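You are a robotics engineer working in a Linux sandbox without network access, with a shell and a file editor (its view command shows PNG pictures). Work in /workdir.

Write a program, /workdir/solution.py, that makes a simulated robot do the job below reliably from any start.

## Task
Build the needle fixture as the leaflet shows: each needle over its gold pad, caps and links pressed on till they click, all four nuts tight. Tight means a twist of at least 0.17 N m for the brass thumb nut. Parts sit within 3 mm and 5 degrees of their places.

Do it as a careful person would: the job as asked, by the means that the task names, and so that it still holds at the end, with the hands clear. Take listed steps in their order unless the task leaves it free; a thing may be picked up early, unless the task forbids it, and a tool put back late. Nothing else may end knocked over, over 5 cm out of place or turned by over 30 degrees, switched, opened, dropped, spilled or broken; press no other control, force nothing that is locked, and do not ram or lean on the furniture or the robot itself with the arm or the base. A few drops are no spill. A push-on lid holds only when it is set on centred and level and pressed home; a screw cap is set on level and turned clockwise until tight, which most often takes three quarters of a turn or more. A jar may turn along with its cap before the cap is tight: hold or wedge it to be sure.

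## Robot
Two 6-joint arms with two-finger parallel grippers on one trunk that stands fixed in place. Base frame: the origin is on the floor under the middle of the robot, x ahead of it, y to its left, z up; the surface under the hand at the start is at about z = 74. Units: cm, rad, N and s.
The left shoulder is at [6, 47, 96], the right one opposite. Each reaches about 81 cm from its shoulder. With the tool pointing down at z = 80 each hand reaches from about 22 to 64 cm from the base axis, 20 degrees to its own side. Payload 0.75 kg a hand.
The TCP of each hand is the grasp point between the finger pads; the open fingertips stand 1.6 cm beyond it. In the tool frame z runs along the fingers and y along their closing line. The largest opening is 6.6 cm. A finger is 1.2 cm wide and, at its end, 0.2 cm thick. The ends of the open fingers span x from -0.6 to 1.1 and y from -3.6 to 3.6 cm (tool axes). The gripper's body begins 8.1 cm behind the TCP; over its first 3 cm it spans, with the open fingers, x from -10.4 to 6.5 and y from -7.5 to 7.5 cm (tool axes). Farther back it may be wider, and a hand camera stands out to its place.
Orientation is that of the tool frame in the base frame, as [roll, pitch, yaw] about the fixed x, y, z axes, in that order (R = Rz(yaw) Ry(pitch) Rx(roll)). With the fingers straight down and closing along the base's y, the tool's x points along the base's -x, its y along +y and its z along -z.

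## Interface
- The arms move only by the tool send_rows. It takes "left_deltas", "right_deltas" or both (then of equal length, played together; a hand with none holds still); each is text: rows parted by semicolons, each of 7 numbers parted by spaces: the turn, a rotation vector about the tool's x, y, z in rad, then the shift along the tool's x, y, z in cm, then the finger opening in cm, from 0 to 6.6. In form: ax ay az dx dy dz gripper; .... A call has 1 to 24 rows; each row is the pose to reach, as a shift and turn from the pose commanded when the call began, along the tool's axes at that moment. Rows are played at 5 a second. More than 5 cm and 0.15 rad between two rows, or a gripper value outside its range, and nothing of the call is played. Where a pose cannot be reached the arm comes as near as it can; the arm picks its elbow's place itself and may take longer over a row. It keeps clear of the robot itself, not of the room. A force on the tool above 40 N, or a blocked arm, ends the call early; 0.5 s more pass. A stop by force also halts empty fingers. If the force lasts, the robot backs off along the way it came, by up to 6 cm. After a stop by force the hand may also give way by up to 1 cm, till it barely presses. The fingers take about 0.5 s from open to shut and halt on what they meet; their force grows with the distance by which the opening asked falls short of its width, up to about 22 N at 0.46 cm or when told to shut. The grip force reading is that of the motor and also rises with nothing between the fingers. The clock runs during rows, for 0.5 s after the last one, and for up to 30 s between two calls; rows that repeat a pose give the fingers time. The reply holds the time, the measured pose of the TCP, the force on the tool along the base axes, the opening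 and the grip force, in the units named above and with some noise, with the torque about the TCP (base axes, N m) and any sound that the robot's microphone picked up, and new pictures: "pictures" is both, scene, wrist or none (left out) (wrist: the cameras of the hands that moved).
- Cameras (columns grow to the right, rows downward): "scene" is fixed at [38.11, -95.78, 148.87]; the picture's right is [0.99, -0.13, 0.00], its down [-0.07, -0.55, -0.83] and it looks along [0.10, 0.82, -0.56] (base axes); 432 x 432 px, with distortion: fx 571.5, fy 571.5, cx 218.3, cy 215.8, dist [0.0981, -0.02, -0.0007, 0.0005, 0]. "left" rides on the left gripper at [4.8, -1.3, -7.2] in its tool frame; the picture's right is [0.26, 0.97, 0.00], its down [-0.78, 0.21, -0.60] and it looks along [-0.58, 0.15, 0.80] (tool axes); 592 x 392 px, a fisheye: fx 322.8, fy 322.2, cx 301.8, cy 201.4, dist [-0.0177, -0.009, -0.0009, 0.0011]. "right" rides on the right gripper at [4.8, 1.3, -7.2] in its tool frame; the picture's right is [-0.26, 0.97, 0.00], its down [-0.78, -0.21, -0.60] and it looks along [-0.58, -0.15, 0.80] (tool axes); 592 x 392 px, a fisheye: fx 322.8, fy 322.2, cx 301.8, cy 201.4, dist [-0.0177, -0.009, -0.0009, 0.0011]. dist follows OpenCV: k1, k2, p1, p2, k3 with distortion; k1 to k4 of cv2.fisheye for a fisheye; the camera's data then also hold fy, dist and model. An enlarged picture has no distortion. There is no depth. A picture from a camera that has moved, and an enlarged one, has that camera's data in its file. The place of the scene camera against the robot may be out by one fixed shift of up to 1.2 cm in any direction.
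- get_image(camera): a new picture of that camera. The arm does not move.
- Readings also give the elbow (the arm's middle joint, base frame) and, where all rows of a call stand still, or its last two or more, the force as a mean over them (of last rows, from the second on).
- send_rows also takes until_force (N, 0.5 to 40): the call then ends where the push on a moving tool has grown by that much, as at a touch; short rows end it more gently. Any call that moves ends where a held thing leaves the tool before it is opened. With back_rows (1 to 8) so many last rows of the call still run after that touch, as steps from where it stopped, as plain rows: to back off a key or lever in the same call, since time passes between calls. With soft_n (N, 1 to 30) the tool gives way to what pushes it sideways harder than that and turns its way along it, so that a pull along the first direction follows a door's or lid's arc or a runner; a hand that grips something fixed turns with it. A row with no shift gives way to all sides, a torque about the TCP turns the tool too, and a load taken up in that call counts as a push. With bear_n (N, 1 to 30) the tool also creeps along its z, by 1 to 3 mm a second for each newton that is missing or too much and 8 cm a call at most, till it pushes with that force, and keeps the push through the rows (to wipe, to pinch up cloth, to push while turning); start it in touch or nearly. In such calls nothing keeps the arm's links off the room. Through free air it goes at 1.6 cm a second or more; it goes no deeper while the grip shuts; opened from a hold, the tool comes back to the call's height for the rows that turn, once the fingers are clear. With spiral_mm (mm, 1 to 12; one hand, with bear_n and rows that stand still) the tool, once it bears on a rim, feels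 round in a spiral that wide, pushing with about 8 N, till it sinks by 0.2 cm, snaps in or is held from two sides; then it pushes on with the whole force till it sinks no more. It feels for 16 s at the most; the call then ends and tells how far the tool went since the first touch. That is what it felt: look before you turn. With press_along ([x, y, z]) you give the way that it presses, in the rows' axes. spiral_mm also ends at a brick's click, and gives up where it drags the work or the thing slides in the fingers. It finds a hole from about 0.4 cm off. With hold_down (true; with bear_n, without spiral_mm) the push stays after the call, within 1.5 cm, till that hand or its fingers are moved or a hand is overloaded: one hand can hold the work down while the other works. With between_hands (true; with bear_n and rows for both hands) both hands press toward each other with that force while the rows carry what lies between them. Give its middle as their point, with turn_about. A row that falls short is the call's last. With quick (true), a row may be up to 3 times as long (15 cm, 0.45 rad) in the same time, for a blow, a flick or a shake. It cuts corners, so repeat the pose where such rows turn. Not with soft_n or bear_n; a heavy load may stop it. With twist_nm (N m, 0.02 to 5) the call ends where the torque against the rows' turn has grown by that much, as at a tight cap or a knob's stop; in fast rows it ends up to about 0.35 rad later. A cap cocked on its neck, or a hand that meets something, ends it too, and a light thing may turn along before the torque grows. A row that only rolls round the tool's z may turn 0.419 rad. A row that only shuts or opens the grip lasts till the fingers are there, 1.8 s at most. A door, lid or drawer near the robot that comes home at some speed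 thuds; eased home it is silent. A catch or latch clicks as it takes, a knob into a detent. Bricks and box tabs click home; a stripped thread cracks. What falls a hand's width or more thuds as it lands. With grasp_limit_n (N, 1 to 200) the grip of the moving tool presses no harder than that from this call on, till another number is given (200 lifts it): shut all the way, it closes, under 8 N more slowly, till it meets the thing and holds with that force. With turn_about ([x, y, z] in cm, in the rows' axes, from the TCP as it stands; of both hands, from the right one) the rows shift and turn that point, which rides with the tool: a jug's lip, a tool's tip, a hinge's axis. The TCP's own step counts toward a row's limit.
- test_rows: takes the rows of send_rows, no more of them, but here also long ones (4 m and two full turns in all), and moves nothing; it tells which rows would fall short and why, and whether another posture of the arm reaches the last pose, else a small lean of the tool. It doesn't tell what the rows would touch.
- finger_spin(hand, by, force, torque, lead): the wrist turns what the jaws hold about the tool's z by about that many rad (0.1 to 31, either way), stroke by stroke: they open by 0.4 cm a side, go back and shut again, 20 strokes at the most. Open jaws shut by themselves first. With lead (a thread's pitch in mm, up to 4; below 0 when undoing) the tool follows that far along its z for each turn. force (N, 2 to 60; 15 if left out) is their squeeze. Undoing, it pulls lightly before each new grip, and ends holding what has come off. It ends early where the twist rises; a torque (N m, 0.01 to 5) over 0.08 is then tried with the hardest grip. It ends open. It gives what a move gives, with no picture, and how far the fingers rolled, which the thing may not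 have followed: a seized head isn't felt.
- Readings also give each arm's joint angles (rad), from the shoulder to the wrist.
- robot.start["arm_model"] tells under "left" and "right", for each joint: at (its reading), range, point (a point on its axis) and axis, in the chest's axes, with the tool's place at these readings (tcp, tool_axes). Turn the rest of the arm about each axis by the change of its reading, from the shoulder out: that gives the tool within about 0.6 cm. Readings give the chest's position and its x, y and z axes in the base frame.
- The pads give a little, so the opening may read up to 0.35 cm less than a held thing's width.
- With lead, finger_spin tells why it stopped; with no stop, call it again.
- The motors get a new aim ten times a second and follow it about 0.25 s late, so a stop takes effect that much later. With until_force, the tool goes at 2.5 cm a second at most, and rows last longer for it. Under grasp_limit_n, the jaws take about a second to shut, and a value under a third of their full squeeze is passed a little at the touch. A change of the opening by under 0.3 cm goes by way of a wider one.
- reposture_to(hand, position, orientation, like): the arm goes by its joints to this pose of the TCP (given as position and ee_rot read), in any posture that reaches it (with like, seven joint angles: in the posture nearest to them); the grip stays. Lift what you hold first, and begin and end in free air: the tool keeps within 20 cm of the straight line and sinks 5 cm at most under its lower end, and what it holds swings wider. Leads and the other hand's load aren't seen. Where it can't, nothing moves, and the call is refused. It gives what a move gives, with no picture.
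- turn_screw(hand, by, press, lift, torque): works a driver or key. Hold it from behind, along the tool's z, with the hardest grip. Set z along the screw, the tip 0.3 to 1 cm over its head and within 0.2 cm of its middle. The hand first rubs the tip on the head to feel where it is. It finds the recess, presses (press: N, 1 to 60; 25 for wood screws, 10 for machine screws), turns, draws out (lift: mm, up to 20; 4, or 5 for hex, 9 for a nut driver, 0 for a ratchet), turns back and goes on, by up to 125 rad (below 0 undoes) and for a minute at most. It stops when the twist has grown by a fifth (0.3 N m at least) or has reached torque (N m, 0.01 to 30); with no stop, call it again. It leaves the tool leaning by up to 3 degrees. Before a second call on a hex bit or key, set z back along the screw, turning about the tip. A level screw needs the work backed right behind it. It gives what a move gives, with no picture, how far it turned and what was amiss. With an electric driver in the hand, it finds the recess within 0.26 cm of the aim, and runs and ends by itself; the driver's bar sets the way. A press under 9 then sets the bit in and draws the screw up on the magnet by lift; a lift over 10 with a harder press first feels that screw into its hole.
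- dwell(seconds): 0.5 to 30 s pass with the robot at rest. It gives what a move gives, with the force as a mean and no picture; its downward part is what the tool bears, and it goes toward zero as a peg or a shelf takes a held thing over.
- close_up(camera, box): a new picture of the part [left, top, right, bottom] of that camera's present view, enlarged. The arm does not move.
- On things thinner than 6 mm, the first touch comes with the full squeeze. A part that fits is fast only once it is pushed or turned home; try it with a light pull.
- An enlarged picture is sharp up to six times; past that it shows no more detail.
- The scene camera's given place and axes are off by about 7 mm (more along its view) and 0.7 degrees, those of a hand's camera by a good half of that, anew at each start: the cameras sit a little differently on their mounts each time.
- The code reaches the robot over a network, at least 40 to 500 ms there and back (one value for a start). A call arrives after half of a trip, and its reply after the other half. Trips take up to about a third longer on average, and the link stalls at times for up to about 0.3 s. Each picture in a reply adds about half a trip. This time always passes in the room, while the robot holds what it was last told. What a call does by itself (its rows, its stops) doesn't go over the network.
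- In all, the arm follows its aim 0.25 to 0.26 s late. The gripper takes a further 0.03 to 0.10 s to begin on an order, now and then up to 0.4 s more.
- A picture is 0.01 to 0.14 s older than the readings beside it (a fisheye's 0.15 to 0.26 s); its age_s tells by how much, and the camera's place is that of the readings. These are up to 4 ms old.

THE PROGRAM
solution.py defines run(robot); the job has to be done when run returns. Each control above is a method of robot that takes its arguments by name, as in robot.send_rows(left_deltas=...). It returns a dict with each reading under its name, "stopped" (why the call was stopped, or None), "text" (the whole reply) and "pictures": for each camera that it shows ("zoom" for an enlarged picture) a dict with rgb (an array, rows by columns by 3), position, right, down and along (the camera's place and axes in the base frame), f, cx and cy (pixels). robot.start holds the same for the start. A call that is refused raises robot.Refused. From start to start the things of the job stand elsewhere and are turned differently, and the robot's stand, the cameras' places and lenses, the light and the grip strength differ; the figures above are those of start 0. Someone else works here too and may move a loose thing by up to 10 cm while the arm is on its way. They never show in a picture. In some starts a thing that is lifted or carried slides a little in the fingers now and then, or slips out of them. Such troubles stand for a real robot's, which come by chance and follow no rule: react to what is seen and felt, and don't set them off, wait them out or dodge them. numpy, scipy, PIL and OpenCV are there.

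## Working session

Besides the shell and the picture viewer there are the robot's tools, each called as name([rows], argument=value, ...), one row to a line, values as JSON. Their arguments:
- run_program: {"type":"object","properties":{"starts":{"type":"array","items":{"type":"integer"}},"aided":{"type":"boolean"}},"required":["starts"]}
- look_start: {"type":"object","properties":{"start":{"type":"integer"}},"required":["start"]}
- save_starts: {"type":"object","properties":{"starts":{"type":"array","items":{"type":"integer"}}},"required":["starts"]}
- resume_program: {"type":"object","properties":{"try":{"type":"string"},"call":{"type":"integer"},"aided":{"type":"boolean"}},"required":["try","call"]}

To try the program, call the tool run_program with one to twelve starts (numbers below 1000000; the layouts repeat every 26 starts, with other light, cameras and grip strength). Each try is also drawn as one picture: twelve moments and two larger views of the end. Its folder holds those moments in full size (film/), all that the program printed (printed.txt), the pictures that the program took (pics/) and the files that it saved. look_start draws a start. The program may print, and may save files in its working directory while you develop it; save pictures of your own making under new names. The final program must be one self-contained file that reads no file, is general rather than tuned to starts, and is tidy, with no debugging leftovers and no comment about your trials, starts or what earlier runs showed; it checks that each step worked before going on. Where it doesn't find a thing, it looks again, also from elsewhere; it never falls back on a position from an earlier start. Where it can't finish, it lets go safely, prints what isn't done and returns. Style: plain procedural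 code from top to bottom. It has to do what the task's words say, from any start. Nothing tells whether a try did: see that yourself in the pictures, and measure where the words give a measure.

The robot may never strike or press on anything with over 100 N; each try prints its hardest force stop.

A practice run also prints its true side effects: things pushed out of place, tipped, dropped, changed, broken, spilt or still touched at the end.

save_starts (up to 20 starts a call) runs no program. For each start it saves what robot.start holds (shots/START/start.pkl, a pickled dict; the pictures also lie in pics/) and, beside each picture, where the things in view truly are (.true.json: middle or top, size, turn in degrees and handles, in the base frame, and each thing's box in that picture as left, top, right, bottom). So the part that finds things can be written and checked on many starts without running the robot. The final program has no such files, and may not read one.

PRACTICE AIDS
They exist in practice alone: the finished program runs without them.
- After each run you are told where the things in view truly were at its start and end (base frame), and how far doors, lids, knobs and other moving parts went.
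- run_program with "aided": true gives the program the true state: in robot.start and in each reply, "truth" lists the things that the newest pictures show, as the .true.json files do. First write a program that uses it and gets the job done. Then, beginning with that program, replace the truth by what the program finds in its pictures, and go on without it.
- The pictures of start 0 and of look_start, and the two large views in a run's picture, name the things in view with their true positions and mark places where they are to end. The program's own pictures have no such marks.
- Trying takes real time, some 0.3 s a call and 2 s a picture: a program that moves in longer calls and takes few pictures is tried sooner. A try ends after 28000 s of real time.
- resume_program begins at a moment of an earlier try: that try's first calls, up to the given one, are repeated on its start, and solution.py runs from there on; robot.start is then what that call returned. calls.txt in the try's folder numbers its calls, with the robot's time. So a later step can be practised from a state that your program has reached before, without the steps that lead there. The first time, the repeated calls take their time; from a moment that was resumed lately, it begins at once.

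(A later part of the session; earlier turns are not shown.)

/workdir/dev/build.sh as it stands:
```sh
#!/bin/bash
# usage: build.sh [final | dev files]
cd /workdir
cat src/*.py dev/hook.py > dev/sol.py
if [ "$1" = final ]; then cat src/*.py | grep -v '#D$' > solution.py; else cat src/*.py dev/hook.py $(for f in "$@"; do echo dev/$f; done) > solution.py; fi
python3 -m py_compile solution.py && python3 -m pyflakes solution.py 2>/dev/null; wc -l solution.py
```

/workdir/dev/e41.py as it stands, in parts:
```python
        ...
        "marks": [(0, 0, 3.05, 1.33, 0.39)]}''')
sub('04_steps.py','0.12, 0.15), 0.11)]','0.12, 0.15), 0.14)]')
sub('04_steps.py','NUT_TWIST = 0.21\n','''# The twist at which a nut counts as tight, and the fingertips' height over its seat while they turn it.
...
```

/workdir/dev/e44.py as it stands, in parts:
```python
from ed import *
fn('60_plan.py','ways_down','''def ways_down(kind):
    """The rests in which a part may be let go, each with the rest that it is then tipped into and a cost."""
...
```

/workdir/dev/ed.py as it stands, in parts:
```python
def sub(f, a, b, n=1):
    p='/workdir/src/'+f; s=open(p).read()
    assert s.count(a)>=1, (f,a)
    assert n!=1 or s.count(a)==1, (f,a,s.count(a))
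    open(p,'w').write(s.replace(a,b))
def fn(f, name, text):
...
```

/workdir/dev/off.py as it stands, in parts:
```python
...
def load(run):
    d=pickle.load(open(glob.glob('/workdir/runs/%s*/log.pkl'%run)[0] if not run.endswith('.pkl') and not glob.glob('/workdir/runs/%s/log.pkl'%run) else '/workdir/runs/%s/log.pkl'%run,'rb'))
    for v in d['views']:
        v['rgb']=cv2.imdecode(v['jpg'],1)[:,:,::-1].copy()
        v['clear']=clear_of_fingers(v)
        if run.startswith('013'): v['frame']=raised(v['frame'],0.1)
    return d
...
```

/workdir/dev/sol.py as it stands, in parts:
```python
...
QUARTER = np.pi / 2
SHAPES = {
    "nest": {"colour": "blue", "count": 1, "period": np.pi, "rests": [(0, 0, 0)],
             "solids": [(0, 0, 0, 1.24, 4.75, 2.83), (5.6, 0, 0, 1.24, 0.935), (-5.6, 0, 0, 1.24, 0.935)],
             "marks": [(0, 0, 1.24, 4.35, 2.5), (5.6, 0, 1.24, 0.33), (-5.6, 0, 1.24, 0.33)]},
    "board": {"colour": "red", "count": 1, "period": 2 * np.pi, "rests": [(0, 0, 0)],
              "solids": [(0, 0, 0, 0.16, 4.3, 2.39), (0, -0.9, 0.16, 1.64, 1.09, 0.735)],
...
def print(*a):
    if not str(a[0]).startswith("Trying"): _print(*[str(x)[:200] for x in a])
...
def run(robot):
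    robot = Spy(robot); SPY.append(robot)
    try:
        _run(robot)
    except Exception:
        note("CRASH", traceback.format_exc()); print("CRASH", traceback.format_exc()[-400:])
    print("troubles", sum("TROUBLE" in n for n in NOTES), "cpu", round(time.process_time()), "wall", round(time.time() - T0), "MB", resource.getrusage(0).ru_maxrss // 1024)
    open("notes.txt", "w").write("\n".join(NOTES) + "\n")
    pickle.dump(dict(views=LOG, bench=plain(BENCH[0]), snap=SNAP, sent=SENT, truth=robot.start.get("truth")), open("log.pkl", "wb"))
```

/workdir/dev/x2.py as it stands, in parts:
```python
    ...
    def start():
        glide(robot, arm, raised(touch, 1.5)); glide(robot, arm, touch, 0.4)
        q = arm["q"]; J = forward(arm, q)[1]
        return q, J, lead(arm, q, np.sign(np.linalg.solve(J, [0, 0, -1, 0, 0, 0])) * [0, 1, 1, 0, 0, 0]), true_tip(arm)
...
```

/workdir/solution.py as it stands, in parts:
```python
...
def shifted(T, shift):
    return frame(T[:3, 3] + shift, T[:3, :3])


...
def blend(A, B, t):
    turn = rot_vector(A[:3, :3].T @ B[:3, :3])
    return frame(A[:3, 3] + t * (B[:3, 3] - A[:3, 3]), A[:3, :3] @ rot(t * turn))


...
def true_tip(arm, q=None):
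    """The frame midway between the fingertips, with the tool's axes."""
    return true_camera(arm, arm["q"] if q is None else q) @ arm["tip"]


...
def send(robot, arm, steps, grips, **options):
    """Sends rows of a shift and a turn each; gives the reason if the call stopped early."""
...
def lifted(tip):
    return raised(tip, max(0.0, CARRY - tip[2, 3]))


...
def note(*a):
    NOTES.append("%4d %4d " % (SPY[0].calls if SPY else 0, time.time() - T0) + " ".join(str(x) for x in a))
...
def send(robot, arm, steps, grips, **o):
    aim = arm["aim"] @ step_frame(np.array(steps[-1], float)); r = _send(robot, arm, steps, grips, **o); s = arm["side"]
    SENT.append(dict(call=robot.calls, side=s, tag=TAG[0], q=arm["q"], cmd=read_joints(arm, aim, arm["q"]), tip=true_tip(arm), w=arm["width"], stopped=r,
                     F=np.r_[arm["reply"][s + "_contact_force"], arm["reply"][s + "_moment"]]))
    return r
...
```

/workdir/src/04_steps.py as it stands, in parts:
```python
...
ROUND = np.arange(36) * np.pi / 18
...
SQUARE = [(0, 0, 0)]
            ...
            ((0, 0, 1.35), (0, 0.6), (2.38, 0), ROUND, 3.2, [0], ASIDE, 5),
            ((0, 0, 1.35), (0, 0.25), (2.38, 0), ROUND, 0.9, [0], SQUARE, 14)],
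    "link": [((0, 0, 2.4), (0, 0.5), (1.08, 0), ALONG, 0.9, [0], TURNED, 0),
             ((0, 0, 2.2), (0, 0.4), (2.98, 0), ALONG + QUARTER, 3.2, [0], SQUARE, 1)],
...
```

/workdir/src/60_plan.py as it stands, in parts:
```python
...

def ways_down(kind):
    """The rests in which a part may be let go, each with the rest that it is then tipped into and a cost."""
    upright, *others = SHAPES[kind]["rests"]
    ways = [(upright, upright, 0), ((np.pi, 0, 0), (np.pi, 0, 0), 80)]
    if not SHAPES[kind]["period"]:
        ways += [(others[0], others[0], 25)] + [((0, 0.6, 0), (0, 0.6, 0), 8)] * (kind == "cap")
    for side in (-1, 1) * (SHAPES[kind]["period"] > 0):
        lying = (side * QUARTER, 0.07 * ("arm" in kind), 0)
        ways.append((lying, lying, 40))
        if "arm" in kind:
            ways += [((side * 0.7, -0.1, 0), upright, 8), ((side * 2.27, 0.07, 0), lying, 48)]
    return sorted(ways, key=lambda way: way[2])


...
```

```bash
cd /workdir/dev; cat > e45.py <<'EOF'
from ed import *
fn('60_plan.py','ways_down','''def ways_down(kind):
    """The rests in which a part may be let go, each with the rest that it is then tipped into and a cost."""
    upright, lying = SHAPES[kind]["rests"][0], (0, 2.04 if kind == "cap" else QUARTER, 0)
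    ways = [(upright, upright, 0), ((np.pi, 0, 0), (np.pi, 0, 0), 80)] + [((0, 0.6, 0), (0, 0.6, 0), 8)] * (kind == "cap")
    for side in (-1, 1):
        rolled_over = (side * lying[1], 0.07 * ("arm" in kind), 0)
        ways.append((rolled_over, rolled_over, 40))
        if "arm" in kind:
            ways += [((side * 0.7, -0.1, 0), upright, 8), ((side * 2.27, 0.07, 0), rolled_over, 48)]
        if not SHAPES[kind]["period"]:
            ways.append(((0, side * lying[1], 0), (0, side * lying[1], 0), 25))
    return sorted(ways, key=lambda way: way[2])
''')
sub('04_steps.py','''            ((0, 0, 1.35), (0, 0.25), (2.38, 0), ROUND, 0.9, [0], SQUARE, 14)],
''','''            ((0, 0, 1.35), (0, 0.25), (2.38, 0), ROUND, 0.9, [0], SQUARE, 14),
            ((0, 0, 0.35), (0, 0.25), (1.64, 0), ROUND, 3.2, [0], SQUARE, 14)],
''')
EOF
python3 e45.py; ./build.sh; cat > z8.py <<'EOF'
from off import *
for f in sorted(glob.glob('/workdir/runs/02[0-5]*/log.pkl')):
    d=pickle.load(open(f,'rb')); notes=open(f.replace('log.pkl','notes.txt')).read().split('\n')
    for l in notes:
        if 'TROUBLE' in l and ('left the tool' in l or 'slipped' in l):
            c=int(l.split()[0]); ss=[s for s in d.get('sent',[]) if s['call']<=c]
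            if not ss: continue
            s=ss[-1]; tag=s['tag']; k=[x for x in ss if x['tag'].startswith('take') and x['w']<6 and x['call']<c][-1:]
            print(f.split('/')[-2][1:].replace('_start','/'),c,tag,'z %.1f'%(s['tip'][2,3]-74),'w %.2f'%s['w'],'slipped' if 'slipped' in l else '', 'moved',(s['tip'][:3,3]-k[0]['tip'][:3,3]).round(0) if k else '')
EOF
python3 z8.py
```

```text
2569 solution.py
20/1 246 drag z 5.5 w 2.63  moved [-9.  9.  3.]
20/1 290 drag z 4.8 w 2.69  moved [6. 4. 2.]
20/1 309 drag z 5.0 w 2.70  moved [6. 2. 2.]
20/1 328 drag z 4.9 w 2.74  moved [ 5. -1.  2.]
20/1 341 drag z 4.9 w 2.69  moved [ 3. -3.  2.]
20/1 354 drag z 4.9 w 2.69  moved [ 2. -6.  2.]
20/1 859 put nut z 10.4 w 0.00  moved [-2. -0.  7.]
20/1 1373 take nut z 2.6 w 0.00  moved [-0. -0.  2.]
20/1 1402 take nut z 2.4 w 0.01  moved [-0. -0.  2.]
20/1 1422 take nut z 2.2 w 0.00  moved [-0. -0.  2.]
20/13 95 put yellow arm z 9.5 w 0.01  moved [ 0. -2.  6.]
20/13 519 put yellow arm z 11.2 w 0.00  moved [21. -4.  8.]
20/3 546 put green arm z 6.7 w 0.00  moved [-10.  -6.   2.]
20/3 690 put black arm z 4.9 w 0.02  moved [3. 3. 2.]
20/4 226 drag z 5.0 w 2.68  moved [-3.  1.  2.]
20/5 226 drag z 4.6 w 2.70  moved [-3.  7. -1.]
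20/5 240 drag z 5.0 w 2.68  moved [-11.   5.  -0.]
20/9 227 put pillar z 10.1 w 0.00  moved [ 0. -2.  7.]
20/9 671 fit green arm z 9.9 w 0.00  moved [  3. -14.   7.]
21/6 111 take pillar z 3.1 w 0.02  moved [0. 0. 2.]
22/11 737 take nut z 2.7 w 0.00  moved [0. 0. 2.]
22/6 104 fit nest z 9.6 w 0.01  moved [ 1. -1.  7.]
22/7 566 put green arm z 1.0 w 1.38  moved [27. -3. -2.]
22/8 438 fit pillar z 10.2 w 0.00  moved [-6.  4.  7.]
22/8 458 fit pillar z 9.9 w 0.01  moved [-19.  -1.   6.]
22/8 565 take pillar z 3.6 w 0.00  moved [-0.  0.  2.]
24/13 272 put pillar z 10.1 w 0.01  moved [-6.  6.  7.]
24/3 496 put red arm z 10.4 w 0.00  moved [-7. -8.  5.]
24/32 105 take black arm z 4.2 w 0.00  moved [0. 0. 2.]
25/35 250 drag z 3.7 w 2.71  moved [-11.  -9.   0.]
25/39 233 take nut z 2.5 w 0.02  moved [0. 0. 2.]
25/39 263 take pillar z 3.9 w 0.01 slipped moved [-0.  0.  3.]
25/39 285 take pillar z 3.8 w 0.00  moved [-0. -0.  2.]
25/45 476 take pillar z 4.3 w 0.01  moved [0. 0. 3.]
```

```bash
cd /workdir/dev; cat ../src/45_start.py; sed -n 100,191p ../src/20_arm.py
```

```text
# ---------------------------------------------------------------- getting about

def heading_to(arm, point):
    offset = np.asarray(point)[:2] - arm["points"][1, :2]
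    return np.arctan2(offset[1], offset[0])


def reach_to(arm, point):
    return np.linalg.norm(np.asarray(point)[:2] - arm["points"][1, :2])


def viewpoint(arm, target, distance, ahead, lean=0.0, turn=0.0, roll=0.0):
    """The fingertips' frame from which the camera sees target so far off, at an angle ahead of the fingers."""
    hand = hand_frame((0, 0, 0), heading_to(arm, target) + turn, lean) @ frame(R=rot([roll, 0, 0]))
    camera = inv(arm["tip"])[:3, 3]
    way = np.array([-np.sin(ahead), -camera[1] / 10, np.cos(ahead)])
    return shifted(hand, target - hand[:3, :3] @ (camera + distance * way))


def straight_path(arm, q, tip):
    """Joint angles along the straight line from where q puts the fingertips to the frame tip."""
    start, path = true_tip(arm, q), []
    step = frame_step(inv(start) @ tip)
    count = int(max(np.linalg.norm(step[:3]) / 2.5, np.linalg.norm(step[3:]) / 0.2)) + 1
    for t in np.linspace(0, 1, count + 1)[1:]:
        q = joints_for(arm, blend(start, tip, t), q)
        if margin_of(arm, q) < -0.25:
            raise RuntimeError("out of the %s arm's reach" % arm["side"])
        path.append(q)
    return path


def glide(robot, arm, tip, stride=2.5, grip=None):
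    follow(robot, arm, straight_path(arm, arm["q"], tip), stride, grip)


def lifted(tip):
    return raised(tip, max(0.0, CARRY - tip[2, 3]))


def move_over(robot, arm, tip, grip=None):
    """Goes up, across and down to tip."""
    path = straight_path(arm, arm["q"], lifted(true_tip(arm)))
    if arm["adrift"]:
        follow(robot, arm, path)
        take_command(robot, arm, arm["q"])
        path = [arm["q"]]
    ends = [path[-1], joints_for(arm, lifted(tip))]
    if ends[1] is None:
        raise RuntimeError("out of the %s arm's reach" % arm["side"])
    for t in np.linspace(0, 1, int(np.abs(ends[1] - ends[0]).max() / 0.5) + 2)[1:-1]:
        q = ends[0] + t * (ends[1] - ends[0])
        higher = joints_for(arm, lifted(true_tip(arm, q)), q)
        path.append(higher if margin_of(arm, higher) > 0 else q)
    follow(robot, arm, path + [ends[1]] + straight_path(arm, ends[1], tip), 4.0, grip)


def home_of(arm):
    place = np.array([28, 38 * arm["sign"], 98])
    return hand_frame(place, heading_to(arm, place))


def send_home(robot, arms):
    for arm in arms:
        if np.linalg.norm((true_tip(arm) - home_of(arm))[:3, 3]) > 5:
            move_over(robot, arm, home_of(arm))
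            arm["adrift"] = True


def call_on(robot, bench, arm):
    """Gets the other arm out of this one's way."""
    send_home(robot, [other for other in bench["arms"] if other is not arm])
    return arm


def nearest_arm(bench, point):
    return min(bench["arms"], key=lambda arm: reach_to(arm, point))


def view_from(robot, arm, target, distance, ahead, lean=0.0, turn=0.0, roll=0.0):
    """Takes the camera to a viewpoint, leaning further if it is out of reach."""
    for more in np.radians([0, 8, 16, 24, 32, 40, 48]):
        tip = viewpoint(arm, target, distance, ahead, lean + more, turn, roll)
        tip = lifted(tip)
        if margin_of(arm, joints_for(arm, tip)) > 0.02:
            move_over(robot, arm, tip, OPEN)
            return True
    return False


# ---------------------------------------------------------------- finding the base, and each arm's errors

def start_view(robot, arm):
    picture = robot.start["pictures"][arm["side"]]
    return new_view(picture, arm, picture_frame(picture))


def add_sight(bench, arm, view, rough=False):
    sight = sight_plate(view, bench["plate"], rough)
    if sight is not None:
        arm["sights"].append(dict(sight, plate=bench["plate"]))
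    return sight


def locate_base(robot, bench, arm, guess):
    """Finds the base near guess by its colour and then by its dots."""
    for distance, lean, turn in ((36, 0.0, 0.0), (32, 0.3, -0.4), (40, 0.2, 0.4)):
        if not view_from(robot, arm, guess, distance, 0.55, lean, turn):
            continue
        plate = find_plate([look(robot, arm)])
        if plate is None:
            continue
        guess = plate[:3, 3]
        view = look(robot, arm, plate_corners(plate))
        for turn in np.radians([0, 15, -15, 180, 90, -90]):
            sight = sight_plate(view, plate @ frame(R=rot_z(turn)), rough=True)
            if sight is not None:
                seen = view["frame"] @ inv(sight["frame"])
                bench["plate"] = flat_frame(seen[0, 3], seen[1, 3], PLATE_TOP, yaw_of(seen))
                arm["sights"].append(dict(sight, plate=bench["plate"]))
                refit(bench, arm, True)
                return True
    return False


def calibrate(robot, bench, arm, move_plate, count):
    """Looks at the base from several sides and fits the arm's errors to what is seen; gives the views that counted."""
    views = []
    for pose in CALIBRATION_VIEWS:
        if len(views) < count and view_from(robot, arm, bench["plate"][:3, 3], *pose):
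            view = look(robot, arm, plate_corners(bench["plate"], -1.0))
            if add_sight(bench, arm, view, rough=len(arm["sights"]) < 3) or add_sight(bench, arm, view, rough=True):
                views.append(view)
                refit(bench, arm, move_plate)
    return views


def look_down(robot, arm, target, turn=0.0):
    """A wide picture of the table round target, or None if the arm can't get over it."""
    target = np.r_[target[:2], TABLE]
    if not view_from(robot, arm, target, 34, 0.33, 0.0, turn):
        return None
    return dict(look(robot, arm, [target], least=140), target=target)
        change = np.linalg.lstsq(J, np.r_[shift, turn], rcond=None)[0]
        q = q + change * min(1.0, 0.3 / (np.abs(change).max() + 1e-9))
        if np.abs(change).max() < 1e-4:
            return q
    return None


def margin_of(arm, q):
    """How far the joints are from their stops and from a straight elbow or wrist, in rad."""
    if q is None:
        return -1.0
    low = np.maximum(arm["range"][:, 0] + 0.08, [-9, -9, 0.55, -1.9, 0.3, -9])
    high = np.minimum(arm["range"][:, 1] - [0, 0.01, 0, 0, 0.05, 0.08], [9, 9, 9, 1.9, 9, 9])
    return np.minimum(q - low, high - q).min(axis=-1)


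# ---------------------------------------------------------------- moving

def take_reply(arm, reply):
    side = arm["side"]
    tool = frame(reply[side + "_position"], Rotation.from_euler("xyz", reply[side + "_ee_rot"]).as_matrix())
    q = np.array(reply[side + "_joint angles"])[JOINTS]
    T, J = forward(arm, q)
    miss = np.r_[tool[:3, 3] - T[:3, 3], rot_vector(tool[:3, :3] @ T[:3, :3].T), np.zeros(6)]
    weight = np.repeat([100, 1500, 1000, 1000], 3)
    arm["q"] = q + np.linalg.lstsq(np.r_[J, np.eye(6)] * weight[:, None], miss * weight, rcond=None)[0]
    arm["width"] = reply[side + "_grip_width"]
    arm["clicked"] |= "snap" in reply["text"] or "click" in reply["text"]
    arm["reply"] = reply  #D
    if reply["stopped"]:
        arm.update(aim=forward(arm, lead(arm, arm["q"], 0))[0], adrift=True)


def lead(arm, q, way):
    """The command that makes the joints pass q against friction; way runs from -1 to 1 for each."""
    lag = (LAG_LOW + LAG_HIGH) / 2 + way * (LAG_HIGH - LAG_LOW) / 2
    lag[1] *= abs(forward(arm, q)[1][2, 1])
    return q + lag


def send(robot, arm, steps, grips, **options):
    """Sends rows of a shift and a turn each; gives the reason if the call stopped early."""
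    rows = [np.r_[step[3:].round(3), step[:3].round(2), round(float(grip), 2)] for step, grip in zip(steps, grips)]
    text = ";".join(" ".join("%.3f" % value for value in row) for row in rows)
    reply = robot.send_rows(**{arm["side"] + "_deltas": text}, pictures="none", **options)
    arm["aim"] = arm["aim"] @ frame(rows[-1][3:6], rot(rows[-1][:3]))
    arm["grip"] = rows[-1][6]
    take_reply(arm, reply)
    return reply["stopped"]


def play(robot, arm, commands, grip=None):
    """Sends joint commands, with more rows before the first if that is far off."""
    poses = [forward(arm, q)[0] for q in commands]
    gap = frame_step(inv(arm["aim"]) @ poses[0])
    count = int(max(np.linalg.norm(gap[:3]) / 4.5, np.linalg.norm(gap[3:]) / 0.14)) + 1
    poses = [blend(arm["aim"], poses[0], i / count) for i in range(1, count)] + poses
    for first in range(0, len(poses), 24):
        steps = [frame_step(inv(arm["aim"]) @ pose) for pose in poses[first:first + 24]]
        stopped = send(robot, arm, steps, [arm["grip"] if grip is None else grip] * len(steps))
        if stopped:
            raise RuntimeError(stopped)


def take_command(robot, arm, q):
    """Commands a pose outright, so that the rows that follow start from a known one."""
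    T = forward(arm, lead(arm, q, 0))[0]
    angles = Rotation.from_matrix(T[:3, :3]).as_euler("xyz")
    reply = robot.reposture_to(hand=arm["side"], position=T[:3, 3].tolist(), orientation=angles.tolist(),
                               like=np.insert(q, 2, 0).tolist())
    arm.update(aim=T, adrift=False)
    take_reply(arm, reply)


def commands_along(arm, path, stride, swing=0.13):
    """Rows through the joint path, no longer than stride (cm) and swing (rad)."""
    out = []
    for a, b in zip(path, path[1:]):
        frames = [forward(arm, a + (b - a) * t)[0] for t in np.linspace(0, 1, 5)]
        steps = np.array([frame_step(inv(A) @ B) for A, B in zip(frames, frames[1:])])
        shift, turn = np.linalg.norm(steps[:, :3], axis=1).max(), np.linalg.norm(steps[:, 3:], axis=1).max()
        count = int(np.ceil(max(4 * shift / stride, 4 * turn / swing, 1e-6)))
        way = np.clip((b - a) / 0.002, -1, 1)
        out += [lead(arm, a + (b - a) * (i + 1) / count, way) for i in range(count)]
    return out


def follow(robot, arm, path, stride=4.0, grip=None):
    """Moves from where the arm is through the joint path, and eases off at its end."""
    commands = commands_along(arm, [arm["q"]] + list(path), stride)
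    eased = (commands[-1] + lead(arm, path[-1], 0)) / 2
    play(robot, arm, commands + [commands[-1], eased], grip)
```

```bash
cd /workdir/dev; cat > x_drop.py <<'EOF'

# practice only: lets go of a carried part now and then, to rehearse finding it and standing it up again
_move_over = move_over
DROPS = {"left": 5, "rng": None}
def move_over(robot, arm, tip, grip=None):
    if DROPS["rng"] is None:
        DROPS["rng"] = np.random.default_rng(int(robot.start["pictures"]["left"]["rgb"].sum()) % 100000)
        base = [t for t in robot.start.get("truth") or [] if t["name"] == "fixture base"]
        if base and base[0]["centre"][1] < -15: DROPS["left"] = 0
    rng = DROPS["rng"]
    if arm["held"] and DROPS["left"] and rng.random() < 0.19:
        DROPS["left"] -= 1
        if rng.random() < 0.7:
            share = max(0.0, rng.uniform(-0.2, 0.9))
            goal = shifted(lifted(true_tip(arm)), share * (lifted(tip) - lifted(true_tip(arm)))[:3, 3])
            try:
                _move_over(robot, arm, blend(lifted(true_tip(arm)), lifted(tip), share))
            except RuntimeError as e:
                note("rehearsal move failed", e)
        note("REHEARSED DROP", arm["held"]["kind"], true_tip(arm)[:3, 3].round(1))
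        send(robot, arm, np.zeros((5, 6)), [min(6.6, arm["width"] + 0.7)] * 5)
        send(robot, arm, np.zeros((5, 6)), [0.0] * 5)
        raise RuntimeError("the held thing left the tool (rehearsed)")
    return _move_over(robot, arm, tip, grip)
EOF
./build.sh x_drop.py; timeout 500 python3 mock.py 2 7 2>&1 | tail -8; tail -25 ../solution.py | head -5
```

```text
2593 solution.py
    ~~~~~^^^^^^^^^^^^^^
  File "/workdir/dev/sol.py", line 2437, in go_on
    fit_next(robot, bench)
    ~~~~~~~~^^^^^^^^^^^^^^
  File "/workdir/dev/sol.py", line 2234, in fit_next
    if not search(robot, bench, kind, True):
           ~~~~~~^^^^^^^^^^^^^^^^^^^^^^^^^^
TypeError: mock_run.<locals>.search() takes 3 positional arguments but 4 were given
    pickle.dump(dict(views=LOG, bench=plain(BENCH[0]), snap=SNAP, sent=SENT, truth=robot.start.get("truth")), open("log.pkl", "wb"))

# practice only: lets go of a carried part now and then, to rehearse finding it and standing it up again
_move_over = move_over
DROPS = {"left": 5, "rng": None}
```

```bash
cd /workdir/dev; grep -n "def search" -A6 mock.py; sed -i -E 's/def search\(robot, ?bench, ?kind\)/def search(robot,bench,kind,needed=False)/' mock.py; timeout 280 python3 mock.py 7 2>&1 | tail -8
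```

```text
60:    def search(robot,bench,kind): print('   search',kind); bench['fitted'].append(dict(kind=kind,fast=True,goal=flat_frame(*STEPS[len(bench['fitted'])][1]))); return True
61-    sol.search=search
62-    def close(robot,arm,tip,grip): m.stop[arm['side']]=grip['width']-0.1; return CLOSE(robot,arm,tip,grip)
63-    sol.close_on=close
64-    def lg(robot,arm,opening): LET(robot,arm,opening); m.stop[arm['side']]=0
65-    sol.let_go=lg
66-    build(robot,b); stand_clear(robot,b)
== 7
   search green arm
   search green arm
fitted 18 sim time 1383 calls 564
cpu 113
```

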